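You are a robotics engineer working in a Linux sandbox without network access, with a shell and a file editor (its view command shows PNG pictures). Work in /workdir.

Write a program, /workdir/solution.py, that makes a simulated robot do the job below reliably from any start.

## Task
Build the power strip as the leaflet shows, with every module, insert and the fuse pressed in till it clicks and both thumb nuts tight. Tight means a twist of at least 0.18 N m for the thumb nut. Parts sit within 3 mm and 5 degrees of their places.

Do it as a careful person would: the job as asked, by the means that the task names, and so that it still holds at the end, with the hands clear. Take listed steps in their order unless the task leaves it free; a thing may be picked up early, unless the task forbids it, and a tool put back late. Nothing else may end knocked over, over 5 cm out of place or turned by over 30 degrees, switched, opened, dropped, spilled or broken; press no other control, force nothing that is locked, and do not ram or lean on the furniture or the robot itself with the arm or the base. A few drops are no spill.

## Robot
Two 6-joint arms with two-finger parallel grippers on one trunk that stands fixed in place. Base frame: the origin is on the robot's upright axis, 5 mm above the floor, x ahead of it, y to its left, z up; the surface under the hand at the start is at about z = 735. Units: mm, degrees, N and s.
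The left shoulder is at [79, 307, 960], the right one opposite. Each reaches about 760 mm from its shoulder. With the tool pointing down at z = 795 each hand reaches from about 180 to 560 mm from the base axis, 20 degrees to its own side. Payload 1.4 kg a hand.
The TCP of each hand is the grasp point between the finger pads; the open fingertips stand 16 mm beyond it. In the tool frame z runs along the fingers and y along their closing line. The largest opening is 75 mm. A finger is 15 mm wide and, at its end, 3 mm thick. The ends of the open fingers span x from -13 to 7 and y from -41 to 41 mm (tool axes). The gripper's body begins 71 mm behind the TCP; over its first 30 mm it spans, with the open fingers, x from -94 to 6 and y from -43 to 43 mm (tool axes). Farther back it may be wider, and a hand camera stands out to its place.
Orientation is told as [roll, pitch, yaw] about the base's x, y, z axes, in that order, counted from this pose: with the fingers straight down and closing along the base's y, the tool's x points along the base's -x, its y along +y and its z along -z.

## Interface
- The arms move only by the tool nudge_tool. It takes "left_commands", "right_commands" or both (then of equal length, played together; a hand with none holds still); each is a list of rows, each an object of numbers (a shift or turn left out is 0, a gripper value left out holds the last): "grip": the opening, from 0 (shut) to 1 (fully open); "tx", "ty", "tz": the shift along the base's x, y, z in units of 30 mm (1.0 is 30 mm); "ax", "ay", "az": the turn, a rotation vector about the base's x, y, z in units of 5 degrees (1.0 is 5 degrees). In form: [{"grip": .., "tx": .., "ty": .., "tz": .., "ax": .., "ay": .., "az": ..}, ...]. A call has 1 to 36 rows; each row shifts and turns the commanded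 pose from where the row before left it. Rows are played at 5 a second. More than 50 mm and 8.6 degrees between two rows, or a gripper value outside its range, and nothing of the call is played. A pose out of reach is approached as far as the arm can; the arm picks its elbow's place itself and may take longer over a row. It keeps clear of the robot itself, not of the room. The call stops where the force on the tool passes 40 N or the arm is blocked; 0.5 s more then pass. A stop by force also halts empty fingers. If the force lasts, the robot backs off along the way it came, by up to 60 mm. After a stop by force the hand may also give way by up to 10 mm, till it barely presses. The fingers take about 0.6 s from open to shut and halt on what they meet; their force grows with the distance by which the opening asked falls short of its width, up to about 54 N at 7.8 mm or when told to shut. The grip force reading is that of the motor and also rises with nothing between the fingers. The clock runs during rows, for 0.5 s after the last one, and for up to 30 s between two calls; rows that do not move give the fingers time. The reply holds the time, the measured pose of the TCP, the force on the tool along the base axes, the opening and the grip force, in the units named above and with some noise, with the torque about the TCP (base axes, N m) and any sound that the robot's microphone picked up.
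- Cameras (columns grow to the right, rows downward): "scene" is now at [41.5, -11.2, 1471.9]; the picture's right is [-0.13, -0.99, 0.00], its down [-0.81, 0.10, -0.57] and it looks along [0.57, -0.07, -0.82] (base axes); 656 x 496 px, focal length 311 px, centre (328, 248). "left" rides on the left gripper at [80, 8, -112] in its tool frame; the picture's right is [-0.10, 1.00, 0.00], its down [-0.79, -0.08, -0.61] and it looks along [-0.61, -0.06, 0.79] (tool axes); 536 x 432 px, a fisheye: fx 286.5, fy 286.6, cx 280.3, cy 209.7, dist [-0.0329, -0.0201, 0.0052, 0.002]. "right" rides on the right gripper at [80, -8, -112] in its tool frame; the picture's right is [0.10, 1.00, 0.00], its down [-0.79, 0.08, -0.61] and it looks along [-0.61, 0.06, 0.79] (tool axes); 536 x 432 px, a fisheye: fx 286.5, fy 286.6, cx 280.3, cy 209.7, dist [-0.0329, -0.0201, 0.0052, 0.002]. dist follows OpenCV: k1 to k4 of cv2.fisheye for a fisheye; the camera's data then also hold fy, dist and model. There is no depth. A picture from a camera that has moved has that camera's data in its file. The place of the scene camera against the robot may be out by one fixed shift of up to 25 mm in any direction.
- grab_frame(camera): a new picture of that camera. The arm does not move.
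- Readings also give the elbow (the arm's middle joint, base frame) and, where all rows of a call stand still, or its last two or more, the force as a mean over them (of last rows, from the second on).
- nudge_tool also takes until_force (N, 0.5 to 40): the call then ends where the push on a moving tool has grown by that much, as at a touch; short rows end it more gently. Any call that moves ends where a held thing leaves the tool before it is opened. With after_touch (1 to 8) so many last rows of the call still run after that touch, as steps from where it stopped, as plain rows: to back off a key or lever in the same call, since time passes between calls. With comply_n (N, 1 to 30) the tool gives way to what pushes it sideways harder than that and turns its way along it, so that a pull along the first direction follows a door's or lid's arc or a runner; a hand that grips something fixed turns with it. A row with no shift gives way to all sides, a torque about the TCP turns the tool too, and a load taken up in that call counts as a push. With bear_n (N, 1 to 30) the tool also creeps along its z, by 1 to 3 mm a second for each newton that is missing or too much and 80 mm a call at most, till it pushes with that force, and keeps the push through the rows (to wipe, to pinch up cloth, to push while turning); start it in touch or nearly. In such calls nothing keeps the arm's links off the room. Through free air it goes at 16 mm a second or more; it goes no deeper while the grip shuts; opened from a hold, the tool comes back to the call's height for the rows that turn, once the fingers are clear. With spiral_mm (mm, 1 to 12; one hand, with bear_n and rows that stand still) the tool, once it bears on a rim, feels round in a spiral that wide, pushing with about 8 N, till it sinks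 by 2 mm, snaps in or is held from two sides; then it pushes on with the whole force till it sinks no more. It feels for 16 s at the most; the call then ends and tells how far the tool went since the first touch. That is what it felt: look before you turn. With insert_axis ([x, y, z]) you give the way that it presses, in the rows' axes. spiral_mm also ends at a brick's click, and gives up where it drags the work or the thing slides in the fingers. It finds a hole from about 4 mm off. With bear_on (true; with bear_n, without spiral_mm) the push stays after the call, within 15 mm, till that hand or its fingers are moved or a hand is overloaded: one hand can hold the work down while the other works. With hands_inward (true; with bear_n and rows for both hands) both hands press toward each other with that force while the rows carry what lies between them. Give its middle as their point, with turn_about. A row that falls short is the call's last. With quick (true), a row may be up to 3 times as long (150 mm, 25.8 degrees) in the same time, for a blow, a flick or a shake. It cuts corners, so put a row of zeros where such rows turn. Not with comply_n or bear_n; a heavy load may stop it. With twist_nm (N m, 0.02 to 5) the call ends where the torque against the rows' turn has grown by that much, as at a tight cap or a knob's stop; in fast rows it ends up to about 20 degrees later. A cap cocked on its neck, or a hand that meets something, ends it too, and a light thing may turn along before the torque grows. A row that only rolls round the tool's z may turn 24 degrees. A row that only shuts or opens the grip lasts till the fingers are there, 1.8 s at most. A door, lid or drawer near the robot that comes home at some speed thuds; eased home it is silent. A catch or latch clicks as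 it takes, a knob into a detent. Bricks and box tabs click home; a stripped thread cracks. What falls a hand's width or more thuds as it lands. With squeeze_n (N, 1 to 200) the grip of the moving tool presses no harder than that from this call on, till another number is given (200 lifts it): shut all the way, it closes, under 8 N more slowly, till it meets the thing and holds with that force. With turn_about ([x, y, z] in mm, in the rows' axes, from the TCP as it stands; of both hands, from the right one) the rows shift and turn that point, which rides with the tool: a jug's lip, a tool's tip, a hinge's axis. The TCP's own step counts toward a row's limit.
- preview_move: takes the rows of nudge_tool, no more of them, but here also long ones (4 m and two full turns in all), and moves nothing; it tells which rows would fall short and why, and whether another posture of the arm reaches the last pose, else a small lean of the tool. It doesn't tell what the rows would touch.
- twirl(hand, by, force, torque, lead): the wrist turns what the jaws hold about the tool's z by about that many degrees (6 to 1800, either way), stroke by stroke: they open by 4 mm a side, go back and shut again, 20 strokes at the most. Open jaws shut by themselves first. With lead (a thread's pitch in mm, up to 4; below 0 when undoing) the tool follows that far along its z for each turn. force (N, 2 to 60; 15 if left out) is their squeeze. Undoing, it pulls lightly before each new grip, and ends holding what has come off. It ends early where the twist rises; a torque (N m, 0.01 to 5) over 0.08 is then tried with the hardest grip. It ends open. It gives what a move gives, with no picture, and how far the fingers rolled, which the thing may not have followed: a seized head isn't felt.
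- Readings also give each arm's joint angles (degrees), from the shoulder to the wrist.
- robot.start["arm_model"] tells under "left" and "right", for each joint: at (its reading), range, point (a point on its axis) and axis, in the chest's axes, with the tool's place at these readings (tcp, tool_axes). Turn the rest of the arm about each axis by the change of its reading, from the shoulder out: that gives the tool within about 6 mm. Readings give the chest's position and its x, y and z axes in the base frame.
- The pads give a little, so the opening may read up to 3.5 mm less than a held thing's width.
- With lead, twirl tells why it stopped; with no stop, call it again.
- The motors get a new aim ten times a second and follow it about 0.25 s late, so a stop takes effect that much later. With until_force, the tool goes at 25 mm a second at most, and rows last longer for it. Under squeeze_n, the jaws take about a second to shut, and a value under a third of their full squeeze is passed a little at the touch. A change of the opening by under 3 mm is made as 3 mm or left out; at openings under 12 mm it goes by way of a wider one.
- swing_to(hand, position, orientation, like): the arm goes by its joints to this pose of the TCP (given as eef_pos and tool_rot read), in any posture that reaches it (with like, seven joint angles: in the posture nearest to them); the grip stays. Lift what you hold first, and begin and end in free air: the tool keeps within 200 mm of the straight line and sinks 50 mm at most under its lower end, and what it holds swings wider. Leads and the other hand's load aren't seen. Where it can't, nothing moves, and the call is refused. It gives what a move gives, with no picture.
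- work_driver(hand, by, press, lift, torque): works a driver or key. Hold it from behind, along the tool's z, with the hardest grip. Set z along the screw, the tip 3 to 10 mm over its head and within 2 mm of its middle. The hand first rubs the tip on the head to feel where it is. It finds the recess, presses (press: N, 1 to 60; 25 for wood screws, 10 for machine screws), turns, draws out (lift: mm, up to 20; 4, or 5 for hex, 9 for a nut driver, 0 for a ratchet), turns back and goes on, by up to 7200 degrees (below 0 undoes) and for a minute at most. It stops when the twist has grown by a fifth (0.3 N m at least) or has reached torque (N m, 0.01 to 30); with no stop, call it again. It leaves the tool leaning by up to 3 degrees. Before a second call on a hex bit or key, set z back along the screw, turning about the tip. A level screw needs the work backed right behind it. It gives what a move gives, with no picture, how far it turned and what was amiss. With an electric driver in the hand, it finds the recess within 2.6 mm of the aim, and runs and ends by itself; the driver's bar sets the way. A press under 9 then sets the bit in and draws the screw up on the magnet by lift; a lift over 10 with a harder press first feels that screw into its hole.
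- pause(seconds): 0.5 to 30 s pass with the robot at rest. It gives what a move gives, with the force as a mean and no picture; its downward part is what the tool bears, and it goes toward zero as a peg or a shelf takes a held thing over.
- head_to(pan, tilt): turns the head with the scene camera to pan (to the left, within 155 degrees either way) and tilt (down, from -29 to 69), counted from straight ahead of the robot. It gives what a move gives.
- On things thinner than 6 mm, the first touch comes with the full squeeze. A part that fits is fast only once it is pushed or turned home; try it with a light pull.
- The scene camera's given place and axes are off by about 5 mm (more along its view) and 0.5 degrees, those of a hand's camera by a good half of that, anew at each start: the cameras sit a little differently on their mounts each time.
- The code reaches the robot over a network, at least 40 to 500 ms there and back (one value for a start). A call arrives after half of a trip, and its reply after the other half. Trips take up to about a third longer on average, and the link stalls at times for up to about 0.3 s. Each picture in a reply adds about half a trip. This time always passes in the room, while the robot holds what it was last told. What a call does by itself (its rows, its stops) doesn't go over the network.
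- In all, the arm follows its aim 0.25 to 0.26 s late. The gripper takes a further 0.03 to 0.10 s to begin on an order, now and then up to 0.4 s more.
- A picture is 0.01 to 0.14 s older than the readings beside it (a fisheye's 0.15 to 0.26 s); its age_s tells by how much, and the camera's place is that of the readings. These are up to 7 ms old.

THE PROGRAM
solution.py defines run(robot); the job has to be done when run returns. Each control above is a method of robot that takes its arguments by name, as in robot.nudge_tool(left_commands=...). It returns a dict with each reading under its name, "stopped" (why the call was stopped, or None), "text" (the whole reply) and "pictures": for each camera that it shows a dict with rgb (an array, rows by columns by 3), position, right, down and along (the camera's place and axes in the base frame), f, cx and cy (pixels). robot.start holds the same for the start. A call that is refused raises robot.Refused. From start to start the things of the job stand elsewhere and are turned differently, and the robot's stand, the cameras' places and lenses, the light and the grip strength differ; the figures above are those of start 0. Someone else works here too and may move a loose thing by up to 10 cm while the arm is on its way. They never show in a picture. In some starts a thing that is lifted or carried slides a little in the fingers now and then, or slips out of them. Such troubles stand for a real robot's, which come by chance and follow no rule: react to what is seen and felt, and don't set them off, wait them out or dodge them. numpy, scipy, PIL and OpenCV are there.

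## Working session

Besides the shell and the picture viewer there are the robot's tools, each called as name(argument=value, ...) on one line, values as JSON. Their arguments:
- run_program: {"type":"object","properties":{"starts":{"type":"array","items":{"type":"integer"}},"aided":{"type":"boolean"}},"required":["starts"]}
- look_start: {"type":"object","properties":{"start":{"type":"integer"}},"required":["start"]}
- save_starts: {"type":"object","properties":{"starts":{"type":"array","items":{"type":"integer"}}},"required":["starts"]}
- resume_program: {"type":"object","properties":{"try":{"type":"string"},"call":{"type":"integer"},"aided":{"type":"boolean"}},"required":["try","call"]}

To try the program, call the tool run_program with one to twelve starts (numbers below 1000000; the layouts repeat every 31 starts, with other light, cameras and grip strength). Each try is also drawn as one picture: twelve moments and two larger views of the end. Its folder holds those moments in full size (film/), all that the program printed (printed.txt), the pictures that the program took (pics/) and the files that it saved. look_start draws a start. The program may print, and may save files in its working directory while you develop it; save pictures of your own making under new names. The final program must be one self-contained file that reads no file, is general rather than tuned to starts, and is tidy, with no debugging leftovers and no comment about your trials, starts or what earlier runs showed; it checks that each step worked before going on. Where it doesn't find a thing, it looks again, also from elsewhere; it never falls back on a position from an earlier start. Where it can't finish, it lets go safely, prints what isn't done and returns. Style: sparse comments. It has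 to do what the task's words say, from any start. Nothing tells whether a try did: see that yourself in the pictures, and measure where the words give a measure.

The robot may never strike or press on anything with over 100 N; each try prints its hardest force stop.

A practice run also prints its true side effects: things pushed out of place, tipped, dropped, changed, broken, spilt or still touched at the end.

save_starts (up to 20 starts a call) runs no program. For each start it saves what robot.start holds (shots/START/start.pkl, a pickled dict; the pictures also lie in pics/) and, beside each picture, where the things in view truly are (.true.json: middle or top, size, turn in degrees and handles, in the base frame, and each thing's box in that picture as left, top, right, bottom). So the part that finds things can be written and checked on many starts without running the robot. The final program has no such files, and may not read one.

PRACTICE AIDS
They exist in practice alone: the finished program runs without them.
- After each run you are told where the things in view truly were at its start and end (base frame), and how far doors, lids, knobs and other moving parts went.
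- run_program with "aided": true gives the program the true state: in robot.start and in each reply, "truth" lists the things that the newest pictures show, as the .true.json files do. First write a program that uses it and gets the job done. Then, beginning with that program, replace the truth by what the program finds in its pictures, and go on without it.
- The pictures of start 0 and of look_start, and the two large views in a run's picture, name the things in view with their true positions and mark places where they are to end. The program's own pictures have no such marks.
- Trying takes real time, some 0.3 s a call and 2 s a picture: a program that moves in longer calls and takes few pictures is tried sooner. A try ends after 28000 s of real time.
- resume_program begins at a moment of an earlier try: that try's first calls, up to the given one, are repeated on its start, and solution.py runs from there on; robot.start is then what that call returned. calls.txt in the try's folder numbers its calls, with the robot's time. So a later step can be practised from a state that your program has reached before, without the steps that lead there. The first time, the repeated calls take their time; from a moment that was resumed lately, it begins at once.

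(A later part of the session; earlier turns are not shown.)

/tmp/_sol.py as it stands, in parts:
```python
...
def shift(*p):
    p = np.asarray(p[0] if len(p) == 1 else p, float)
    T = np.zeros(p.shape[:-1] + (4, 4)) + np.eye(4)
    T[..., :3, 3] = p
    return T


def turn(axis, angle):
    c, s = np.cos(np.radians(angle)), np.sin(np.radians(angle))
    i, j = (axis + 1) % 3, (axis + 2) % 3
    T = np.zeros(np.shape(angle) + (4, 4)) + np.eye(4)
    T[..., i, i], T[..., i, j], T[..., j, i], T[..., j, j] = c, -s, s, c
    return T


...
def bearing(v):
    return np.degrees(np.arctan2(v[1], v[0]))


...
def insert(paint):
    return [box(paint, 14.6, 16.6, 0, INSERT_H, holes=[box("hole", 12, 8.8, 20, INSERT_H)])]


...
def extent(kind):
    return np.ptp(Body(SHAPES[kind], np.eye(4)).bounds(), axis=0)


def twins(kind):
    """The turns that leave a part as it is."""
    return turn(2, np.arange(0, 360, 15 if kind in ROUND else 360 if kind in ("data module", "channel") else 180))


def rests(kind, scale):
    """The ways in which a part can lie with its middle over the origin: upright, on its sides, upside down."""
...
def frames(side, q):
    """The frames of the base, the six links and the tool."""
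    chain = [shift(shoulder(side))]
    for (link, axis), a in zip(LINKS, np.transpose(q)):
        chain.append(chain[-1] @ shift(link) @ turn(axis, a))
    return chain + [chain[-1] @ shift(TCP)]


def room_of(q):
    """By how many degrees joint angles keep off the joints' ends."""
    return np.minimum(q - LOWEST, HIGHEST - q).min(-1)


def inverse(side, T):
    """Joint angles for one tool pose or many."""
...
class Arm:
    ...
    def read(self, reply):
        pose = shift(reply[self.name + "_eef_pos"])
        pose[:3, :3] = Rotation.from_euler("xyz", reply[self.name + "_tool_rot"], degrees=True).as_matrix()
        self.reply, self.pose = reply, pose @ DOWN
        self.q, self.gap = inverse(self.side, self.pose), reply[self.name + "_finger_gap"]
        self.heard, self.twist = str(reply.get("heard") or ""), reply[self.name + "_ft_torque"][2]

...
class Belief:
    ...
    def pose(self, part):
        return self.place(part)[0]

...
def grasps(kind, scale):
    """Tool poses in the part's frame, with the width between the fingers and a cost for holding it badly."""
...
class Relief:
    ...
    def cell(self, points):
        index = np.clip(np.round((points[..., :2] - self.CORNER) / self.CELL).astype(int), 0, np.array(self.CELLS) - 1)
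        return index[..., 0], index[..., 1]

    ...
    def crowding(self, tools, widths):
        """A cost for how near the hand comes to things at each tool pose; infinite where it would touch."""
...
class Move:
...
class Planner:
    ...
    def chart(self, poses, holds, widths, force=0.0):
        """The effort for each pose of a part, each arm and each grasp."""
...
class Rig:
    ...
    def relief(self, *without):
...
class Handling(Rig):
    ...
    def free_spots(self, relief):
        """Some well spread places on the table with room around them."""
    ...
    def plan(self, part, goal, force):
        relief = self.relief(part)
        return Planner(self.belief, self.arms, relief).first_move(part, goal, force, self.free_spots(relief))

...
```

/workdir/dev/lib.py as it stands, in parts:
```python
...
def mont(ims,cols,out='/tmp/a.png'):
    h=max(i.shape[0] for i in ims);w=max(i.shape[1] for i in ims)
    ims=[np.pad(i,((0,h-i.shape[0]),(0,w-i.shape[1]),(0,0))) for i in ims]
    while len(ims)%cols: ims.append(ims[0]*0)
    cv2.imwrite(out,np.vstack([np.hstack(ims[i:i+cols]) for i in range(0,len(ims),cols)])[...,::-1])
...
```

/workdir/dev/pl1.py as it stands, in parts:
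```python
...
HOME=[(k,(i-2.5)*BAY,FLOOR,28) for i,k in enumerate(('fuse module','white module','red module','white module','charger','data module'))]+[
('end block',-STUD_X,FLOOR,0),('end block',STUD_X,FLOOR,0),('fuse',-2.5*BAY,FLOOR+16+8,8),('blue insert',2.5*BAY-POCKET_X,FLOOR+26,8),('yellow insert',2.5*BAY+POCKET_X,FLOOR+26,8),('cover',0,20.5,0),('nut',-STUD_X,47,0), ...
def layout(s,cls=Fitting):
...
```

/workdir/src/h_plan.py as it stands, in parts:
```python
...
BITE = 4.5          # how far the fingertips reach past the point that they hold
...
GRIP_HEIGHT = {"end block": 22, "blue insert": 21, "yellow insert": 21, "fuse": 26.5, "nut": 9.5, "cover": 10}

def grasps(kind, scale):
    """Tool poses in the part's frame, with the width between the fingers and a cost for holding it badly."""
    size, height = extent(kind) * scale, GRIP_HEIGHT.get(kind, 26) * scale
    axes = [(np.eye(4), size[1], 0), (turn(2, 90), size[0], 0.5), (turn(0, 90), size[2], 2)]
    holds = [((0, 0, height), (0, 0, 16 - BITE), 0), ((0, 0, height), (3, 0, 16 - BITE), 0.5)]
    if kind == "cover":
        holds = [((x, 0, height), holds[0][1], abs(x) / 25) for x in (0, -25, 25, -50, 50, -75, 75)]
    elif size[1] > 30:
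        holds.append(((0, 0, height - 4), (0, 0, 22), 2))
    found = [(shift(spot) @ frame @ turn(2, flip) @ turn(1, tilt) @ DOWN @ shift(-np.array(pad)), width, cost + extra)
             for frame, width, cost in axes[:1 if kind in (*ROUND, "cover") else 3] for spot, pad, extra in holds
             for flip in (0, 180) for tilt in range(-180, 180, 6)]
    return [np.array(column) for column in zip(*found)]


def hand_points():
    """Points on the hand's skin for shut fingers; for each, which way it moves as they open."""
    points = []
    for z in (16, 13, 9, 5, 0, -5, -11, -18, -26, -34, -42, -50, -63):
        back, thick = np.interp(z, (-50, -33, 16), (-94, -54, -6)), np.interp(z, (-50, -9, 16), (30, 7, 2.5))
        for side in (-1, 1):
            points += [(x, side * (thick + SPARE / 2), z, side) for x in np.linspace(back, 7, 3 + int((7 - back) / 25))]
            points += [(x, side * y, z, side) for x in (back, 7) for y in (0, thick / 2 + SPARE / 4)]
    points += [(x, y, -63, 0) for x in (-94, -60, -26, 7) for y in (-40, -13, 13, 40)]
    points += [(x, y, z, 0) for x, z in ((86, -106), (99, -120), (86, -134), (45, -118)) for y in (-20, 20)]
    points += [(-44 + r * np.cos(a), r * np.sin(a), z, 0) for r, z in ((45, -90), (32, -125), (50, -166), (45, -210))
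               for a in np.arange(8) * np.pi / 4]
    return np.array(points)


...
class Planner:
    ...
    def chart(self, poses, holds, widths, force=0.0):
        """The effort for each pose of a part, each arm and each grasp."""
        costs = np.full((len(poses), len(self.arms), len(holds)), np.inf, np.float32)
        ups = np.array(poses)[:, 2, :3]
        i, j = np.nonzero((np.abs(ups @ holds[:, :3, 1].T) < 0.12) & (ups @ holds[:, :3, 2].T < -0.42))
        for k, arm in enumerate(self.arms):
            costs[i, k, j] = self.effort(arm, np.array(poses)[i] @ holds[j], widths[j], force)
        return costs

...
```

```bash
cd /workdir && cat src/k_job.py dev/harness.py dev/e5.py dev/pl1.py dev/lib.py dev/build.sh dev/sv1.py dev/truth.py dev/lg.py dev/sv.py
```

```text
# ---------------------------------------------------------------- handling

ROUGH, FINE = np.array([1.2, 1.2, 1.3, 2, 2, 2]), np.array([0.5, 0.5, 1.5, 1, 1, 0.8])


class Handling(Rig):
    """Takes parts up, puts them down and regrasps them."""

    def free_spots(self, relief):
        """Some well spread places on the table with room around them."""
        places = np.array(list(itertools.product(range(220, 640, 10), range(-450, 450, 10))), float)
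        merit = 3 * np.minimum(relief.room[relief.cell(places)], 60) - 0.1 * norm(places - [380, 0], axis=1)
        spots, apart = [], np.full(len(places), 150.0)
        for _ in range(12):
            spots.append(places[(merit + apart).argmax()])
            apart = np.minimum(apart, norm(places - spots[-1], axis=1))
        return spots

    def plan(self, part, goal, force):
        relief = self.relief(part)
        return Planner(self.belief, self.arms, relief).first_move(part, goal, force, self.free_spots(relief))

    def take(self, part, move):
        arm, belief = move.arm, self.belief
        self.travel(arm, raised(belief.pose(part) @ move.grasp, HOVER), gap=move.width + SPARE, rest=4)
        if part not in self.look(arm, part):
            raise Trouble(f"the {part.kind} isn't where it was")
        tool = belief.pose(part) @ move.grasp
        self.glide(arm, raised(tool, 8))
        self.glide(arm, tool, 3)
        self.settle(arm, tool, ROUGH, shift(0, 0, 12), 3)
        arm.play(gap=0, rest=4)
        if abs(arm.gap + 0.65 - move.width) > 2:
            raise Trouble(f"the fingers missed the {part.kind}")
        tool, ideal = self.tool(arm), inv(move.grasp)
        error = offset(np.eye(4), inv(tool) @ belief.pose(part) @ move.grasp) * [1, 0, 1, 0, 1, 0]
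        belief.put(part, arm, tool @ moved(np.eye(4), error) @ ideal, [0.7, 0.3, 0.7, 0.6, 1.2, 0.6])
        self.glide(arm, raised(tool, HOVER + 15), 12, rest=4)
        self.look(arm, part)

    def carry(self, part, pose, stride=6, tolerances=None, **options):
        arm, tool = part.carrier, pose @ inv(part.local)
        self.glide(arm, tool, stride, **options)
        if tolerances is not None:
            self.settle(arm, tool, tolerances, part.local)

    def let_go(self, part, carrier, spare=SPARE):
        arm = part.carrier
        arm.relax()
        self.belief.put(part, carrier, self.belief.pose(part), [1, 1, 1.5, 1.5, 1.5, 2])
        arm.play(gap=arm.gap + spare, rest=3)
        self.glide(arm, raised(self.tool(arm), HOVER), rest=4)

    def put_down(self, part, pose):
        arm = part.carrier
        self.travel(arm, raised(pose, HOVER) @ inv(part.local), rest=4)
        self.look(arm, part)
        self.carry(part, raised(pose, 4), 8, ROUGH * [3, 3, 2, 1, 1, 1])
        self.carry(part, raised(pose, -2), 2)
        self.let_go(part, None)
        self.belief.put(part, None, shift(*self.belief.pose(part)[:2, 3] - pose[:2, 3], 0) @ pose, [2, 2, 0.02, 0.02, 0.02, 3])
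        if part not in self.look(arm, part):
            raise Trouble(f"the {part.kind} didn't stay where it was put")

    def fetch(self, kind, goal, force):
        """Gets a part of this kind into a hand, held so that it can go to its goal."""
        for _ in range(5):
            moves = [(self.plan(part, goal, force), part) for part in self.belief.parts if part.kind == kind and not part.carrier]
            if not any(move for move, _ in moves):
                raise Trouble(f"there is no way to grasp the {kind}")
            move, part = min((pair for pair in moves if pair[0]), key=lambda pair: pair[0].cost)
            self.take(part, move)
            if move.final:
                return part, inv(goal) @ move.target
            self.put_down(part, move.target)
        raise Trouble(f"the {kind} can't be turned the right way")


class Fitting(Handling):
    def height(self, part, goal):
        return self.belief.pose(part)[2, 3] - goal[2, 3]

    def lower(self, part, goal, depth):
        """Goes straight down till the held part is stopped or is less than so high above its goal."""
        while (height := self.height(part, goal)) > depth:
            part.carrier.sink(8)
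            self.note("sink", part, goal)
            if self.height(part, goal) > height - 4.5:
                break
        return self.height(part, goal) <= depth

    def press(self, part, goal, force):
        tool = raised(goal, self.height(part, goal)) @ inv(part.local)
        self.bear(part.carrier, tool, part.local[:3, 3], -force * UP)
        self.note(f"F{force}", part, goal)

    def enter(self, part, goal, mouth, inside, force=0, pecks=25):
        """Pecks round a rim, so high above its goal, till the held part sinks to the height that counts as inside."""
        arm, rim, bias, dice = part.carrier, mouth, 0, np.random.default_rng(0)
        for n in range(pecks):
            aside = shift(*dice.normal(0, min(0.06 * n, 0.8), 2), 0)
            bias = self.settle(arm, aside @ raised(goal, rim + 3) @ inv(part.local), FINE, part.local, 4, bias)
            self.lower(part, goal, inside)
            height, before = self.height(part, goal), np.inf
            while force and inside < height < before - 3:
                self.press(part, goal, force)
                height, before = self.height(part, goal), height
            if height <= inside:
                return
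            rim = min(height, mouth + 1.5)
        raise Trouble(f"the {part.kind} doesn't find its way in")

    def poke(self, part, goal):
        """Sets shut fingertips on a part that stands in its hole, as if they held it."""
        belief = self.belief
        top = shift(0, 0, extent(part.kind)[2] * belief.scale)
        holds = np.array([top @ turn(2, yaw) @ turn(1, tilt) @ DOWN @ shift(6 * np.sign(tilt) - 1, 0, -16)
                          for yaw in range(0, 360, 15) for tilt in (0, -20, 20, -30, 30, -40, -50)])
        planner = Planner(belief, self.arms, self.relief(part))
        costs = np.array([planner.effort(arm, goal @ holds, -SPARE, MOST_FORCE) for arm in self.arms])
        if costs.min() == np.inf:
            raise Trouble(f"no hand can press the {part.kind}")
        arm, hold = self.arms[costs.min(1).argmin()], holds[costs.min(0).argmin()]
        self.travel(arm, raised(belief.pose(part), HOVER) @ hold, gap=30, rest=4)
        if part not in self.look(arm, part):
            raise Trouble(f"the {part.kind} doesn't stand in its hole")
        tool = raised(goal, self.height(part, goal)) @ hold
        self.glide(arm, raised(tool, 4), gap=0)
        self.settle(arm, raised(tool, 4), ROUGH, shift(0, 0, 16))
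        belief.put(part, arm, self.tool(arm) @ inv(hold), SLIDE)

    def stroke(self, nut, goal):
        """The arm and the tool poses of the best clockwise stroke that a hand can give a nut."""
        planner, width = Planner(self.belief, self.arms, self.relief(nut)), extent("nut")[0] * self.belief.scale
        best = 0, None, None
        for arm, tilt in itertools.product(self.arms, range(-56, 37, 8)):
            tools = raised(goal, 11) @ turn(2, np.arange(540, 0, -7.5)) @ turn(1, tilt) @ DOWN @ shift(0, 0, BITE - 16)
            worth = 1 / (3 + planner.effort(arm, tools, width - 6))
            runs, count = ndimage.label(worth > 0.55 * worth.max())
            for run in range(1, count + 1):
                best = max(best, (worth[runs == run].sum(), arm, tools[runs == run]), key=lambda way: way[0])
        if best[1] is None or len(best[2]) < 4:
            raise Trouble("no hand can turn the nut")
        return best[1:]

    def note(self, *a):
        pass


# ======================= dev harness
import pickle, time, traceback, os, sys
np.set_printoptions(precision=2,suppress=True,linewidth=200)
KIND={'module channel':'channel','strip cover':'cover','charger module':'charger','thumb nut':'nut','fuse carrier':'fuse'}
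LOGF=None; VIEWS=[]; TRUTH=[]
def fmt(x):
    if isinstance(x,(np.ndarray,list,tuple)): return '['+' '.join(fmt(v) for v in x)+']'
    if isinstance(x,(float,np.floating)): return '%.1f'%x
    if isinstance(x,Part): return x.kind
    if isinstance(x,Arm): return x.name
    return str(x)
def log(*a):
    global LOGF
    LOGF=LOGF or open('log.txt','w'); print(*map(fmt,a),file=LOGF,flush=True)
class Proxy:
    def __init__(s,r,n=0): s.r=r; s.n=n; s.start=r.start; s.Refused=r.Refused; s.c=s.t=s.cs=0
    def __getattr__(s,k):
        def f(**kw):
            s.n+=1; c=time.process_time()-s.c; out=getattr(s.r,k)(**kw); s.c=time.process_time()
            rows=len(kw.get('left_commands',kw.get('right_commands',[]))); dt=out.get('t',s.t)-s.t; s.cs+=c
            if 't' in out:
                if s.t and dt-s.cs>rows/5+3.5: log('   !call',s.n,'slow',dt,'rows',rows,'cpu',s.cs)
                s.t=out['t']; s.cs=0
            if out.get('truth'): TRUTH[:]=out['truth']
            x={k:v for k,v in out.items() if v and not k.startswith(('left_','right_','chest','head','left joints','right joints')) and k not in('t','text','truth','pictures')}
            if x: log('   !call',s.n,k,x)
            return out
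        return f
def flush_view():
    if VIEWS:
        pickle.dump(MOVES,open('moves.pkl','wb'))
        n,pic,view,ms,gap=VIEWS.pop(); os.makedirs('v',exist_ok=True)
        pickle.dump(dict(pic={**pic,'rgb':cv2.imencode('.png',np.asarray(pic['rgb']))[1]},ms=ms,gap=gap),open(f'v/{n}.pkl','wb'))
_measure=Belief.measure
def measure(self,view,part,*a,**k):
    self.orient(view); P0=inv(view.pose)@self.pose(part); f=_measure(self,view,part,*a,**k)
    if f.expected and VIEWS and VIEWS[0][2] is view:
        self.orient(view); VIEWS[0][3].append((part.kind,self.pose(part),self.scale,view.pose,view.arm and self.tool(view.arm)[0],[(p.kind,self.pose(p)) for p in self.parts if p is not part]))
        log('     see',VIEWS[0][0],part.kind,'%.2f'%f.share,int(f.count),fmt(offset(P0,inv(view.pose)@self.pose(part))[:3]),'' if f.good else 'BAD')
    return f
Belief.measure=measure
_vinit=View.__init__
def vinit(self,picture,arm=None):
    _vinit(self,picture,arm)
    if ROBOT: flush_view(); VIEWS.append((ROBOT.n,{**picture,"arm":arm and (arm.name,arm.q,arm.aim)},self,[],arm and arm.gap))
View.__init__=vinit; ROBOT=None
def traced(cls,name,before=None,after=None):
    if not hasattr(cls,name): return
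    f=getattr(cls,name)
    def g(self,*a,**k):
        n=ROBOT.n if ROBOT else 0
        if before and ROBOT: log(ROBOT.n,name,*before(self,*a,**k))
        out=f(self,*a,**k)
        if after and ROBOT: log('  ',ROBOT.n,name,f'({ROBOT.n-n})',*after(self,out,*a,**k))
        return out
    setattr(cls,name,g)
_play=Arm.play; MOVES=[]
def play(self,*a,**k):
    q0=self.q; _play(self,*a,**k); MOVES.append((ROBOT.n,self.side,sys._getframe(2).f_code.co_name if sys._getframe(1).f_code.co_name=='follow' else sys._getframe(1).f_code.co_name,q0,self.q,self.aim,self.reply[self.name+'_force'],self.reply[self.name+'_ft_torque'],self.gap))
Arm.play=play
def lean(T): return angle(-T[:3,2],UP)*np.sign(-T[2,0] or 1)
traced(Rig,'settle',after=lambda s,o,arm,tool,tol,frame=np.eye(4),*a,**k:[offset(tool@frame,s.tool(arm)@frame)])
traced(Handling,'take',before=lambda s,p,m:[p,m.arm,'at',s.belief.pose(p)[:3,3],'w',m.width,'lean',lean(s.belief.pose(p)@m.grasp),'->',lean(m.target@m.grasp),m.target[:3,3],'final' if m.final else 'stage',m.cost],
   after=lambda s,o,p,m:['gap',m.arm.gap,'inhand',offset(np.eye(4),p.local@m.grasp)])
def truth_near(p):
    if TRUTH: t=min(TRUTH,key=lambda t:norm(np.array(t['centre'])-p)); return {k:v for k,v in t.items() if k!='size'}
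def checkpoint(job,name):
    job.robot=None; pickle.dump(MOVES,open('moves.pkl','wb'))
    for a in job.arms: a.robot=None; a.reply={k:v for k,v in a.reply.items() if k not in('pictures','truth')}
    pickle.dump((job,ROBOT.n),open(f'c{ROBOT.n}.pkl','wb')); log('== CHECKPOINT',ROBOT.n,name,'%.0fs'%(time.time()-T0),'cpu %.0f'%time.process_time()); job.robot=ROBOT
    for a in job.arms: a.robot=ROBOT
def begin(robot,cls,state=None):
    global ROBOT,T0
    ROBOT=Proxy(robot); T0=time.time()
    if not state: pickle.dump({**robot.start,'pictures':{k:{**p,'rgb':None} for k,p in robot.start['pictures'].items()}},open('start.pkl','wb')); return cls(ROBOT)
    job,ROBOT.n=pickle.load(open(f'/workdir/runs/{state}.pkl','rb')); job.robot=ROBOT; job.__class__=cls
    for a in job.arms: a.robot=ROBOT
    return job
def aided_census(job):
    B=job.belief
    for a in job.arms: job.park(a)
    job.robot.head_to(pan=0,tilt=55); v=job.picture(); Tr=list(TRUTH)
    c=[t for t in Tr if t['name']=='module channel'][0]; B.put(job.channel,None,shift(*c['centre'][:2],B.table)@turn(2,c['yaw']),[3,3,.02,.02,.02,1]); B.measure(v,job.channel,.4)
    S=Search(B,v); f=S.leaflet(B.pose(job.channel)); B.put(Part('leaflet'),None,raised(f.pose,B.table-f.pose[2,3]),[5,5,.05,.05,.05,1])
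    for a in job.arms: job.calibrate(a)
    B.orient(v)
    for t in Tr:
        k=KIND.get(t['name'],t['name']); c=np.array(t['centre']); rgb=sample(v.rgb,v.project(c[None]))[0]
        if k=='mains module': k='red module' if rgb[0]>1.6*rgb[1] else 'white module'
        if k=='data insert': k='blue insert' if rgb[2]>rgb[0] else 'yellow insert'
        if k=='fuse block': job.clutter.append(c+np.array([(x,y,25) for x in(-30,30) for y in(-30,30)]))
        if k not in SHAPES or k=='channel': continue
        P=shift(c[0],c[1],B.table)@turn(2,t['yaw']); p=Part(k)
        if t['tilt']>45:
            arm=job.arms[int(c[1]<0)]; job.travel(arm,job.viewpoint(arm,c[None],240),rest=2,gap=75); h=job.picture(arm); B.anchor(h,job.channel)
            f=Search(B,h).identify(k,np.r_[c[:2],0],rests(k,B.scale)[1:3]); P=f.pose; log('identify',k,f.share*100,f.colour*100,P[:3,2])
        B.put(p,None,P,[3,3,.02,.02,.02,2])
def state(job,tag,part,goal): log('  ',ROBOT.n,tag,offset(np.eye(4),inv(goal)@job.belief.pose(part))[:3 if tag[0] in 'sF' else 6],part.carrier.heard if isinstance(part.carrier,Arm) else '')
Fitting.note=state
def put_in(job,kind,host,x,z,mouth,inside,forces,plan_h=0,spare=8,F=0):
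    B=job.belief; seat=lambda:B.pose(host)@shift(np.array([x,0,z])*B.scale); mouth*=B.scale; inside*=B.scale
    part,twin=job.fetch(kind,raised(seat(),plan_h),max(forces)); arm=part.carrier; goal=lambda:seat()@twin; refs=[p for p in(host,part) if p is not job.channel]
    job.travel(arm,raised(goal(),mouth+30)@inv(part.local),rest=4); job.look(arm,*refs)
    job.carry(part,raised(goal(),mouth+8),6,rest=4); job.look(arm,*refs)
    job.enter(part,goal(),mouth,inside,F)
    for F in forces:
        if arm.heard: break
        job.press(part,goal(),F)
    arm.relax(); state(job,'relaxed',part,goal())
    job.let_go(part,None,spare); job.look(arm,*refs); state(job,'released',part,goal()); t=truth_near(B.pose(part)[:3,3]+15*UP); log(t['centre'],t['yaw'],t['tilt'],t['foot_top_z'])
    B.put(part,job.channel,seat(),[.35,.35,.3,.2,.2,.4]); checkpoint(job,kind); return part
FS=(12,16,20,24,28)
def small(job,kind,host,x):
    B=job.belief; seat=lambda:B.pose(host)@shift(np.array([x,0,20])*B.scale); mouth=16*B.scale
    part,twin=job.fetch(kind,raised(seat(),6),8); arm=part.carrier; goal=lambda:seat()@twin; refs=[host,part]
    job.travel(arm,raised(goal(),mouth+30)@inv(part.local),rest=4); job.look(arm,*refs)
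    job.carry(part,raised(goal(),mouth+8),6,rest=4); job.look(arm,*refs); checkpoint(job,'over')
    job.enter(part,goal(),mouth,mouth-5,5)
    job.lower(part,goal(),10)
    arm.relax(); state(job,'relaxed',part,goal())
    job.let_go(part,None,6); B.loosen(part,[0,0,4,0,0,0]); job.look(arm,*refs); state(job,'released',part,goal()); t=truth_near(B.pose(part)[:3,3]+15*UP); log(t['centre'],t['yaw'],t['tilt'],t['foot_top_z'])
    checkpoint(job,'stands')
    job.poke(part,goal()); arm=part.carrier; log('lean',lean(job.tool(arm))); job.lower(part,goal(),-5)
    for F in (4,8)+FS:
        if arm.heard: break
        job.press(part,goal(),F)
    arm.relax(); state(job,'relaxed',part,goal())
    job.let_go(part,None,0); arm.play(gap=40,rest=4); job.look(arm,*refs); state(job,'released',part,goal()); t=truth_near(B.pose(part)[:3,3]+15*UP); log(t['centre'],t['yaw'],t['tilt'],t['foot_top_z'])
    checkpoint(job,kind)
def run(robot):
    job=begin(robot,Fitting,'032_start2/c549'); B=job.belief
    try:
        goal=B.pose(job.channel)@shift(np.array([STUD_X,0,41])*B.scale); nut=min([p for p in B.parts if p.kind=='nut'],key=lambda p:norm(offset(B.pose(p),goal)[:3]))
        arm,tools=job.stroke(nut,goal); log(arm,len(tools)*7.5,lean(tools[0]))
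        job.glide(arm,tools[0]); job.settle(arm,tools[0],ROUGH)
        path=np.array([B.joints(arm,t) for t in tools])
        for i in range(20):
            arm.play(gap=0,rest=1,squeeze_n=12); g=arm.gap
            arm.follow(path); tw=arm.twist; log(ROBOT.n,'twist',tw*100,g,arm.reply['right_grip_force'],(arm.aim-arm.q)[5])
            arm.play([arm.q],gap=38,rest=1); arm.follow(path[::-1]); job.picture(arm); t=truth_near(goal[:3,3]+15*UP); log(t['centre'][2],t['yaw'],t['tilt'],offset(tools[0],job.tool(arm))[:3])
            checkpoint(job,'stroke')
            if tw>.17: break
        arm.play(gap=0,rest=3,squeeze_n=200)
        for t in line(tools[0],tools[3],6):
            arm.play([B.joints(arm,t)],rest=2); log(ROBOT.n,'hard',arm.twist*100,arm.q[5],(arm.aim-arm.q)[5],arm.reply['right_force'])
        arm.play([arm.q],gap=38,rest=3); job.picture(arm); t=truth_near(goal[:3,3]+15*UP); log(t['centre'][2],t['yaw'],t['tilt'])
    except Exception: log(traceback.format_exc())
    flush_view()
import sys; sys.path.insert(0,'/workdir/dev')
from lib import *
from truth import truth
KIND={'module channel':'channel','strip cover':'cover','charger module':'charger','thumb nut':'nut','fuse carrier':'fuse'}
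HOME=[(k,(i-2.5)*BAY,FLOOR,28) for i,k in enumerate(('fuse module','white module','red module','white module','charger','data module'))]+[
('end block',-STUD_X,FLOOR,0),('end block',STUD_X,FLOOR,0),('fuse',-2.5*BAY,FLOOR+16+8,8),('blue insert',2.5*BAY-POCKET_X,FLOOR+26,8),('yellow insert',2.5*BAY+POCKET_X,FLOOR+26,8),('cover',0,20.5,0),('nut',-STUD_X,47,0),('nut',STUD_X,47,0)]
def layout(s,cls=Fitting):
    class R: start=pickle.load(open(f'/workdir/shots/{s}/start.pkl','rb'))
    job=cls(R); B=job.belief; Tr=truth(s); v=View(R.start['pictures']['scene'])
    c=[t for t in Tr if t['name']=='module channel'][0]; B.x[0]=c['foot_top_z'][0]; B.x[1]=S=c['size'][0]/368; n=0;m=0
    for t in Tr:
        k=KIND.get(t['name'],t['name'])
        if k=='mains module': k=['white module','red module','white module'][n%3]; n+=1
        if k=='data insert': k=['blue insert','yellow insert'][m%2]; m+=1
        if k not in SHAPES: continue
        T=shift(*t['centre'][:2],B.table)@turn(2,t['yaw'])@(rests(k,S)[int(t['tilt']>45)])
        B.put(job.channel if k=='channel' else Part(k),None,T,[1]*6)
    C=B.pose(job.channel); yaw=wrap(bearing(C[:3,0])+90,180)-90
    B.put(Part('leaflet'),None,shift(C[:3,3])@turn(2,yaw)@shift(0,130,0)@turn(0,60),[1]*6)
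    return job
if __name__=='__main__':
  for s in map(int,sys.argv[1:]):
    job=layout(s); B=job.belief; C=B.pose(job.channel); S=B.scale; out=[]; t0=time.time()
    rr=lambda P:min(norm(P[:2,3]-shoulder(sd)[:2]) for sd in(-1,1))
    for k,x,z,F in HOME:
        goal=C@shift(x*S,0,z*S); ms=[(job.plan(p,goal,F),p) for p in B.parts if p.kind==k and not p.carrier]
        if not ms: out.append('-'); continue
        mv,p=min(ms,key=lambda m:m[0].cost if m[0] else 1e9)
        out.append(f'{mv.cost:.0f}{"" if mv.final else "*"}' if mv else f'[{k} r={rr(B.pose(p)):.0f}>{rr(goal):.0f}]'); B.put(p,job.channel,goal,[1]*6)
        if k=='nut':
            try: out[-1]+='(%d)'%(len(job.stroke(p,raised(goal,-6))[1])*7.5)
            except Trouble: out[-1]+='(0)'
    print(s,' '.join(out),f'{time.time()-t0:.0f}s',flush=True)
import glob,pickle,sys,time
def load(upto='z'):
    src=''.join(open(f).read() for f in sorted(glob.glob('/workdir/src/*.py')) if f.split('/')[-1][0]<=upto)
    import os; t='/tmp/_sol%d'%os.getpid(); open(t,'w').write(src); os.replace(t,'/tmp/_sol.py'); sys.path.insert(0,'/tmp')
load()
from _sol import *
np.set_printoptions(precision=2,suppress=True,linewidth=160)
def overlay(view,bodies,others=(),z=2,crop=None,text=''):
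    im=cv2.resize((255*(view.rgb/255.)**0.7).astype('uint8'),None,fx=z,fy=z,interpolation=cv2.INTER_CUBIC)
    U=[]
    for b in bodies:
        o=Outline(view,b,[x for x in bodies if x is not b]+list(others))
        if len(o.points)==0: continue
        uv,ac,gap,cl=o.match(view,b.pose,2); U.append(uv)
        for p,g,c in zip(uv,gap/o.slack*.9,cl):
            cv2.circle(im,tuple(np.round(((p+.5)*z-.5)*16).astype(int)),14,(0,255,0) if c>.3 and abs(g)<.9 else (255,0,0),-1,cv2.LINE_AA,4)
    if isinstance(crop,int):
        c=(U[0].min(0)+U[0].max(0))/2 if U else view.centre; h,w=view.rgb.shape[:2]
        x0=int(np.clip(c[0]-crop/2,0,w-crop));y0=int(np.clip(c[1]-crop/2,0,h-crop)); crop=(x0,y0,x0+crop,y0+crop)
    if crop: im=im[int(crop[1]*z):int(crop[1]*z)+int((crop[3]-crop[1])*z),int(crop[0]*z):int(crop[0]*z)+int((crop[2]-crop[0])*z)]
    if view.dist is not None: im=im[::-1,::-1]
    im=im.copy(); cv2.putText(im,text,(3,14),0,.45,(255,255,0),1)
    return im
def mont(ims,cols,out='/tmp/a.png'):
    h=max(i.shape[0] for i in ims);w=max(i.shape[1] for i in ims)
    ims=[np.pad(i,((0,h-i.shape[0]),(0,w-i.shape[1]),(0,0))) for i in ims]
    while len(ims)%cols: ims.append(ims[0]*0)
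    cv2.imwrite(out,np.vstack([np.hstack(ims[i:i+cols]) for i in range(0,len(ims),cols)])[...,::-1])
def toolpose(l,h):
    T=shift(l[h+'_eef_pos']); T[:3,:3]=Rotation.from_euler('xyz',l[h+'_tool_rot'],degrees=True).as_matrix()@np.diag([-1.,1,-1]); return T
def oldlog(n):
    L=pickle.load(open(glob.glob(f'/workdir/runs/{n:03d}_*/log.pkl')[0],'rb')); return L[0] if isinstance(L,tuple) else L
def rundir(r): r=str(r); return glob.glob(f'/workdir/runs/{int(r.split("_")[0]):03d}_start{r.split("_")[1] if "_" in r else "*"}')[0]
def getview(d,n,arms):
    D=pickle.load(open(f'{d}/v/{n}.pkl','rb')); D['pic']['rgb']=cv2.imdecode(D['pic']['rgb'],1); a=None
    if D['pic']['arm']: nm,q,aim=D['pic']['arm']; a=arms[nm=='right']; a.q,a.aim,a.gap=q,aim,D['gap']
    return View(D['pic'],a),D
def views(d): return sorted(int(f.split('/')[-1][:-4]) for f in glob.glob(d+'/v/*.pkl'))
def fresh(d):
    class R: start=pickle.load(open(d+'/start.pkl','rb'))
    return Rig(R)
def logview(run,n,arms=None):
    D=pickle.load(open(f'{rundir(run)}/v/{n}.pkl','rb')); D['pic']['rgb']=cv2.imdecode(D['pic']['rgb'],1); v=View(D['pic']); bs=[]
    if D['ms']:
        k,P,S,v.pose,tool,others=D['ms'][-1]; v.screens=[Body(finger_solids(D['gap']),tool)] if D['gap'] is not None else []; v.tool=tool
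        for k,P in [(k,P)]+others:
            if k in SHAPES: bs.append(Body(SHAPES[k],P,1 if k in UNSCALED else S)); bs[-1].kind=k
    return v,bs
def state(name):
    import _sol,types
    m=types.ModuleType('built'); m.__dict__.update(_sol.__dict__); sys.modules['built']=m
    r,c=name.split('/'); return pickle.load(open(f'{rundir(r)}/c{c}.pkl','rb'))[0]
#!/bin/bash
# build.sh            : src/*.py -> solution.py
# build.sh dev files  : src/*.py + files -> dev/built.py, solution.py imports it (so that states can be pickled)
cd /workdir
if [ $# -eq 0 ]; then cat src/*.py > solution.py; python3 -c "import solution" && wc -l solution.py; rm -rf __pycache__
else cat src/*.py $@ > dev/built.py; printf 'import sys\nsys.path.insert(0, "/workdir/dev")\nfrom built import run\n' > solution.py; (cd dev; python3 -c "import built"); fi
import sys; sys.path.insert(0,'/workdir/dev')
from lib import *
from truth import truth
TN={'channel':'module channel','cover':'strip cover','charger':'charger module','nut':'thumb nut','fuse':'fuse carrier','white module':'mains module','red module':'mains module','blue insert':'data insert','yellow insert':'data insert'}
ims=[]
for s in map(int,sys.argv[1:]):
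    st=pickle.load(open(f'/workdir/shots/{s}/start.pkl','rb')); t0=time.time()
    class R: start=st
    arms=[Arm(R,h) for h in('left','right')]; B=Belief(st,arms); Tr=truth(s); v=View(st['pictures']['scene']); S=Search(B,v); out=[]
    def err(k,xy): return min([norm(np.array(t['centre'][:2])-xy) for t in Tr if t['name']==TN.get(k,k)]+[999])
    for k in('channel','leaflet','cover'):
        f=S.leaflet(B.pose(B.parts[0])) if k=='leaflet' else S.identify(k,S.leads(k)[0],rests(k,1))
        p=Part(k,None); B.put(p,None,raised(f.pose,B.table-f.pose[2,3]),[15,15,.05,.05,.05,4]); g=B.measure(v,p,.4)
        out.append(f'{k[:3]} {f.share:.2f}/{g.share:.2f} e{err(k,B.pose(p)[:2,3]):.0f} y{bearing(B.pose(p)[:3,0]):.0f}')
    for k in list(LOOKS)[1:]:
        out.append(k[:3]+':'+','.join(f'{l[3]*100:.0f}'+('+' if err(k,l[:2])<32 else '') for l in S.leads(k,4)))
    print(s,' '.join(out),f'{time.time()-t0:.0f}s'); ims.append(overlay(v,B.bodies(),z=1.3,crop=(100,60,560,360)))
mont(ims,3)
import json
def truth(s):
  d={}
  for c in ('scene','left','right'):
    try: t=json.load(open(f'/workdir/shots/{s}/pics/000_{c}.true.json'))
    except: continue
    for x in t['things']: d[(x['name'],tuple(x['centre']))]=x
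  return [d[k] for k in sorted(d)]
# lg.py RUN[_S] [from [to]] : compact log
import sys,glob,re
r=sys.argv[1]; d=glob.glob(f'/workdir/runs/{int(r.split("_")[0]):03d}_start{r.split("_")[1] if "_" in r else "*"}')[0]
lo,hi=(list(map(int,sys.argv[2:4]))+[0,10**9][len(sys.argv[2:4]):]); n=0; out=''
for l in open(d+'/log.txt'):
    l=l.strip(); m=re.match(r'(?:see |== CHECKPOINT |!call )?(\d+) ',l); n=int(m[1]) if m else n
    if not lo<=n<=hi or re.match(r'[~^]+$',l): continue
    if l.startswith('see'):
        if 'fingers' in l: continue
        l=re.sub(r'see (\d+) (\w\w\w)[a-z ]*',r'@\1 \2 ',l); l=re.sub(r' \[(-?0\.[0-3] ?){3}\]','',l)
    l=l.replace('-0.0','0').replace(' 0.0',' 0').replace('[0.0','[0'); l=re.sub(r'(?<![\d])0\.','.',l)
    out+=('\n' if ' take ' in l and 'at [' in l or l.startswith(('==','File','Trace','TROUBLE')) else ' | ')+l[:260]
print(out)
# sv.py RUN[_startS] call[r|f|F|z|Z] ... : overlays of logged views (r raw crop, f full frame, F full raw, z zoom, Z raw zoom)
import sys; sys.path.insert(0,'/workdir/dev')
from lib import *
d=rundir(sys.argv[1]); ims=[]
for i in sys.argv[2:]:
    D=pickle.load(open(f'{d}/v/{int(i.rstrip("rfFzZ"))}.pkl','rb')); D['pic']['rgb']=cv2.imdecode(D['pic']['rgb'],1); v=View(D['pic']); bs=[]
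    if D['ms']:
        k,P,S,v.pose,tool,others=D['ms'][-1]; v.screens=[Body(finger_solids(D['gap']),tool)] if D['gap'] is not None else []
        bs=[Body(SHAPES[k],P,1 if k in UNSCALED else S) for k,P in [(k,P)]+others if k in SHAPES]
    c=i[-1]; z,crop=(1.2,None) if c in 'fF' else (3,(215,110,355,250)) if c in 'zZ' else (1.5,(130,50,430,330))
    ims.append(overlay(v,[] if c in 'rFZ' else bs,z=z,crop=crop,text=i))
mont(ims,min(2 if ims[0].shape[1]>600 else 3,len(ims)))
```

```bash
cd /workdir && export OMP_NUM_THREADS=1 && cat > /tmp/p1.py <<'E'
import sys; sys.path.insert(0,'/workdir/dev')
from pl1 import *
for s in (1,2,5,9):
    job=layout(s); B=job.belief; C=B.pose(job.channel); S=B.scale
    for k,x,z,F in HOME[:9]:
        p=[p for p in B.parts if p.kind==k and not p.carrier]
        if p: B.put(p[0],job.channel,C@shift(x*S,0,z*S),[1]*6)
    k,x,z,F=HOME[9]; p=[p for p in B.parts if p.kind==k][0]; goal=C@shift(x*S,0,z*S)
    pl=Planner(B,job.arms,job.relief(p)); holds,widths,flaws=grasps(k,S)
    picks=pl.chart(B.pose(p)[None],holds,widths); places=pl.chart(goal@twins(k),holds,widths,F)
    spots=job.free_spots(pl.relief)
    st=np.array([shift(*spot,B.table)@turn(2,np.arange(0,360,15))@rests(k,S)[0] for spot in spots]).reshape(-1,4,4)
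    up=pl.chart(st,holds,widths)
    st=np.array([shift(*spot,B.table)@turn(2,np.arange(0,360,15))@rests(k,S)[1] for spot in spots]).reshape(-1,4,4)
    ly=pl.chart(st,holds,widths)
    print(s,S,B.pose(p)[:3,3])
    tl=np.arange(-180,180,6)
    for name,c in (('pick',picks),('lying',ly),('up',up),('place',places)):
        c=c.min((0,1)).reshape(3,2,2,60)
        print(name,[ (a,h,f,(tl[np.isfinite(c[a,h,f])].min(),tl[np.isfinite(c[a,h,f])].max())) for a in range(3) for h in range(2) for f in range(2) if np.isfinite(c[a,h,f]).any() and a==0])
E
python3 /tmp/p1.py | sed 's/np.int64//g'
```

```text
1 0.9565217391304348 [438.88 468.49 739.98]
pick [(0, 0, 0, ((-96), (-78))), (0, 1, 0, ((-114), (-84)))]
lying [(0, 0, 0, ((-96), (-78))), (0, 0, 1, ((84), (102))), (0, 1, 0, ((-114), (-84))), (0, 1, 1, ((66), (96)))]
up [(0, 0, 0, ((-54), (36))), (0, 0, 1, ((-54), (36))), (0, 1, 0, ((-54), (36))), (0, 1, 1, ((-54), (36)))]
place [(0, 0, 0, ((-54), (-24))), (0, 0, 1, ((-54), (-24))), (0, 1, 0, ((-54), (-24))), (0, 1, 1, ((-54), (-24)))]
2 1.078804347826087 [517.02 122.36 740.88]
pick [(0, 0, 0, ((-108), (-90))), (0, 0, 1, ((114), (114))), (0, 1, 0, ((-144), (-96)))]
lying [(0, 0, 0, ((-108), (-66))), (0, 0, 1, ((72), (114))), (0, 1, 0, ((-144), (-78))), (0, 1, 1, ((36), (102)))]
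up [(0, 0, 0, ((-54), (42))), (0, 0, 1, ((-54), (42))), (0, 1, 0, ((-60), (36))), (0, 1, 1, ((-60), (36)))]
place [(0, 0, 0, ((-60), (48))), (0, 0, 1, ((-60), (48))), (0, 1, 0, ((-60), (42))), (0, 1, 1, ((-60), (42)))]
5 0.9375 [376.41 252.   751.84]
pick [(0, 0, 0, ((-96), (-84))), (0, 1, 0, ((-108), (-84)))]
lying [(0, 0, 0, ((-96), (-84))), (0, 0, 1, ((84), (96))), (0, 1, 0, ((-108), (-84))), (0, 1, 1, ((72), (96)))]
up [(0, 0, 0, ((-54), (36))), (0, 0, 1, ((-54), (36))), (0, 1, 0, ((-54), (36))), (0, 1, 1, ((-54), (36)))]
place [(0, 0, 0, ((-60), (36))), (0, 0, 1, ((-60), (36))), (0, 1, 0, ((-60), (30))), (0, 1, 1, ((-60), (30)))]
9 0.9266304347826086 [206.77 316.57 738.76]
pick [(0, 0, 0, ((-96), (-84))), (0, 0, 1, ((84), (96))), (0, 1, 0, ((-108), (-84))), (0, 1, 1, ((72), (96)))]
lying [(0, 0, 0, ((-96), (-84))), (0, 0, 1, ((84), (96))), (0, 1, 0, ((-108), (-84))), (0, 1, 1, ((72), (96)))]
up [(0, 0, 0, ((-54), (36))), (0, 0, 1, ((-54), (36))), (0, 1, 0, ((-54), (36))), (0, 1, 1, ((-54), (36)))]
place [(0, 0, 0, ((-60), (48))), (0, 0, 1, ((-60), (48))), (0, 1, 0, ((-60), (36))), (0, 1, 1, ((-60), (36)))]
```

```bash
cd /workdir && export OMP_NUM_THREADS=1 && python3 - <<'E'
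import re
p='src/h_plan.py'; s=open(p).read()
a=s.index('def grasps'); b=s.index('def hand_points')
s=s[:a]+'''def grasps(kind, scale):
    """Tool poses in the part's frame, with the width between the fingers and a cost for holding it badly."""
    size, height = extent(kind) * scale, GRIP_HEIGHT.get(kind, 26) * scale
    pads, tips = [(0, 16 - BITE, 0), (3.5, 12.5, 0.6), (-2.5, 12.5, 0.6)], [(5, 14, 1.5), (-4, 14, 1.5)]
    if size[1] > 30:
        pads, tips = [pads[0], (0, 18, 1.5)], [(0, 26, 3)]
    ways = [(shift(0, 0, height), size[1], 0, pads), (shift(0, 0, size[2] / 2) @ turn(0, 90), size[2], 2, pads + tips)]
    if kind == "cover":
        ways = [(shift(x, 0, height), size[1], abs(x) / 25, pads[:1]) for x in range(-75, 76, 25)]
    elif kind not in ROUND:
        ways.append((shift(0, 0, height) @ turn(2, 90), size[0], 0.5, pads))
        ways += [(shift(0, 0, height - 4) @ turn(2, 90 * i), size[1 - i], 0.5, tips) for i in (0, 1)]
    found = [(frame @ turn(2, flip) @ turn(1, tilt) @ DOWN @ shift(-x, 0, -z), width, cost + extra)
             for frame, width, cost, spots in ways for x, z, extra in spots for flip in (0, 180) for tilt in range(-180, 180, 6)]
    return [np.array(column) for column in zip(*found)]


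'''+s[b:]
s=s.replace("[:, :3, 1].T) < 0.12)","[:, :3, 1].T) < 0.17)")
open(p,'w').write(s)
E
(python3 dev/pl1.py 0 1 2 4 5 6 7 8 9 10 > /tmp/o1 2>&1 &  python3 dev/pl1.py 11 12 13 14 15 16 17 18 19 20 > /tmp/o2 2>&1; wait); cat /tmp/o1 /tmp/o2
```

```text
0 6 5 9 6 7 7 6 13 9 10 10 7 5(240) 6(97) 4s
1 6 6 11* 11* 6 6 7 9 13* 22* 27* 6 5(232) 7(90) 16s
2 6 6 6 6 7 8 7 6 13* 16* 16* 6 6(232) 6(127) 12s
4 [fuse module r=736>486] 6 12* 14* 8 9 7 [end block r=390>628] 13* 20* 27* 7 5(225) 8(60) 18s
5 7 6 15* 6 6 11* 8 6 13* 21* 19* 7 5(210) 5(120) 16s
6 6 5 6 6 7 13* 6 7 [fuse r=580>445] 16* 15* 7 5(225) 5(97) 14s
7 6 11 6 11* 9 11* 13* 12* 7 20* 23* 6 7(127) 5(82) 18s
8 13 6 6 7 8 7 6 6 13* 15* 16* 6 6(225) 6(105) 14s
9 8 5 6 6 11* 8 8 6 13* 16* 17* 6 7(232) 7(75) 13s
10 9 8 7 6 8 11* 7 15* 13* 16* 20* 7 6(187) 5(120) 15s
11 6 5 12* 13* 7 7 6 7 22* 15* 17* 7 5(217) 5(127) 16s
12 7 6 6 10 11* 11* 6 6 13* 10 19* 6 5(225) 5(105) 10s
13 8 5 7 12* 7 11* 6 7 11 10 16* 7 5(225) 5(112) 9s
14 7 6 9 6 7 9 7 7 7 11 15* 6 5(232) 5(82) 6s
15 5 7 7 9 6 7 6 6 18* 15* 15* 7 5(217) 5(97) 12s
16 10 10 6 6 15* 6 [end block r=232>532] 14* 13* 16* 17* 7 6(150) 9(135) 18s
17 19* 6 10 14* 6 13* 6 7 13* 21* 22* 6 5(210) 6(75) 16s
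18 11* 9 5 7 6 8 6 8 14* 21* 21* 6 5(202) 5(142) 13s
19 5 9 6 7 7 7 6 6 7 10 15* 7 5(225) 7(112) 6s
20 5 5 8 13* 6 6 7 14* 7 16* 16* 7 5(232) 6(112) 13s
```

```bash
cd /workdir && export OMP_NUM_THREADS=1 && cat > dev/pl2.py <<'E'
import sys; sys.path.insert(0,'/workdir/dev')
from pl1 import *
ims=[]
for a in sys.argv[1:]:
    s,n=map(int,a.split('/'))
    job=layout(s); B=job.belief; C=B.pose(job.channel); S=B.scale
    for k,x,z,F in HOME[:n]:
        goal=C@shift(x*S,0,z*S); ms=[p for p in B.parts if p.kind==k and not p.carrier]
        if len(ms)>1: ms.sort(key=lambda p:(job.plan(p,goal,F) or Move(0,0,0,0,0,1e9)).cost)
        if ms: B.put(ms[0],job.channel,goal,[1]*6)
    k,x,z,F=HOME[n]; goal=C@shift(x*S,0,z*S)
    for p in [p for p in B.parts if p.kind==k and not p.carrier]:
      pl=Planner(B,job.arms,job.relief(p)); holds,widths,flaws=grasps(k,S)
      print(s,k,'S %.2f'%S,B.pose(p)[:3,3],'yaw %.0f'%bearing(B.pose(p)[:3,0]),'goal',goal[:3,3],'%.0f'%bearing(goal[:3,0]))
      for name,poses in (('pick',B.pose(p)@(twins(k) if k in ROUND else np.eye(4)[None])),('place',goal@twins(k))):
        c=pl.chart(poses,holds,widths); 
        if np.isfinite(c).any(): print('  ',name,'ok',c.min()); continue
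        T=(poses[:,None]@holds).reshape(-1,4,4); W=np.tile(widths,len(poses)); ok=(np.abs(T[:,2,1])<.17)&(T[:,2,2]<-.42); T,W=T[ok],W[ok]
        cr=pl.relief.crowding(T,W)
        for arm in job.arms:
            q=inverse(arm.side,T); r=room_of(q); miss=norm(frames(arm.side,np.clip(q,LOWEST+3,HIGHEST-3))[-1][:,:3,3]-T[:,:3,3],axis=1)
            i=np.where(np.isfinite(cr),-miss,-1e9).argmax(); print('  ',name,arm.name,'free',np.isfinite(cr).sum(),'reach',(r>3).sum(),'best free: miss %.0f'%miss[i],q[i].round())
    h=pl.relief.maps[...,0]-B.table; im=cv2.applyColorMap(np.clip(h*3+40,0,255).astype('uint8'),cv2.COLORMAP_JET)[...,::-1].copy()
    for P,c in ((B.pose(p),(255,255,255)),(goal,(255,0,255))): i,j=pl.relief.cell(P[:3,3]); cv2.circle(im,(int(j),int(i)),5,c,-1)
    ims.append(cv2.resize(im[::-1,::-1][50:470,80:820],None,fx=.6,fy=.6))
mont(ims,2)
E
python3 dev/pl2.py 4/0 4/7 6/8 16/6
```

```text
4 fuse module S 0.93 [ 794. -253.  740.] yaw 140 goal [542.3  237.96 745.59] -73
   pick left free 207 reach 0 best free: miss 254 [ -36.   93.   14.   32.    2. -177.]
   pick right free 207 reach 0 best free: miss 120 [ -6.  91.  14.  31. -46. -36.]
   place ok 0.21766634
4 end block S 0.93 [ 402. -112.  740.] yaw 53 goal [619.15 -13.4  745.59] -73
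   pick ok 0.011883402
   place left free 120 reach 34 best free: miss 108 [-26.  84.  14.  61.  22.  43.]
   place right free 120 reach 30 best free: miss 134 [ 14.  90.  14.  79. -36.  86.]
6 fuse S 0.95 [ 637.71 -352.31  739.26] yaw -109 goal [464.89 116.05 762.37] -95
   pick left free 402 reach 0 best free: miss 310 [-51.  89.  14.  60.  -0. 147.]
   pick right free 402 reach 840 best free: miss 37 [  -2.   74.   39.   63.   10. -164.]
   place ok 0.068245694
16 end block S 1.08 [ 276. -214.  740.] yaw -33 goal [562.17 123.15 746.46] -104
   pick ok 0.022320375
   place left free 132 reach 60 best free: miss 0 [-13.  78.  26.  77.   6. -89.]
   place right free 132 reach 18 best free: miss 115 [ 37.  84.  14.  58. -18. -35.]
16 end block S 1.08 [740. 342. 740.] yaw 78 goal [562.17 123.15 746.46] -104
   pick ok 1.5835382
   place left free 132 reach 60 best free: miss 0 [-13.  78.  26.  77.   6. -89.]
   place right free 132 reach 18 best free: miss 115 [ 37.  84.  14.  58. -18. -35.]
```

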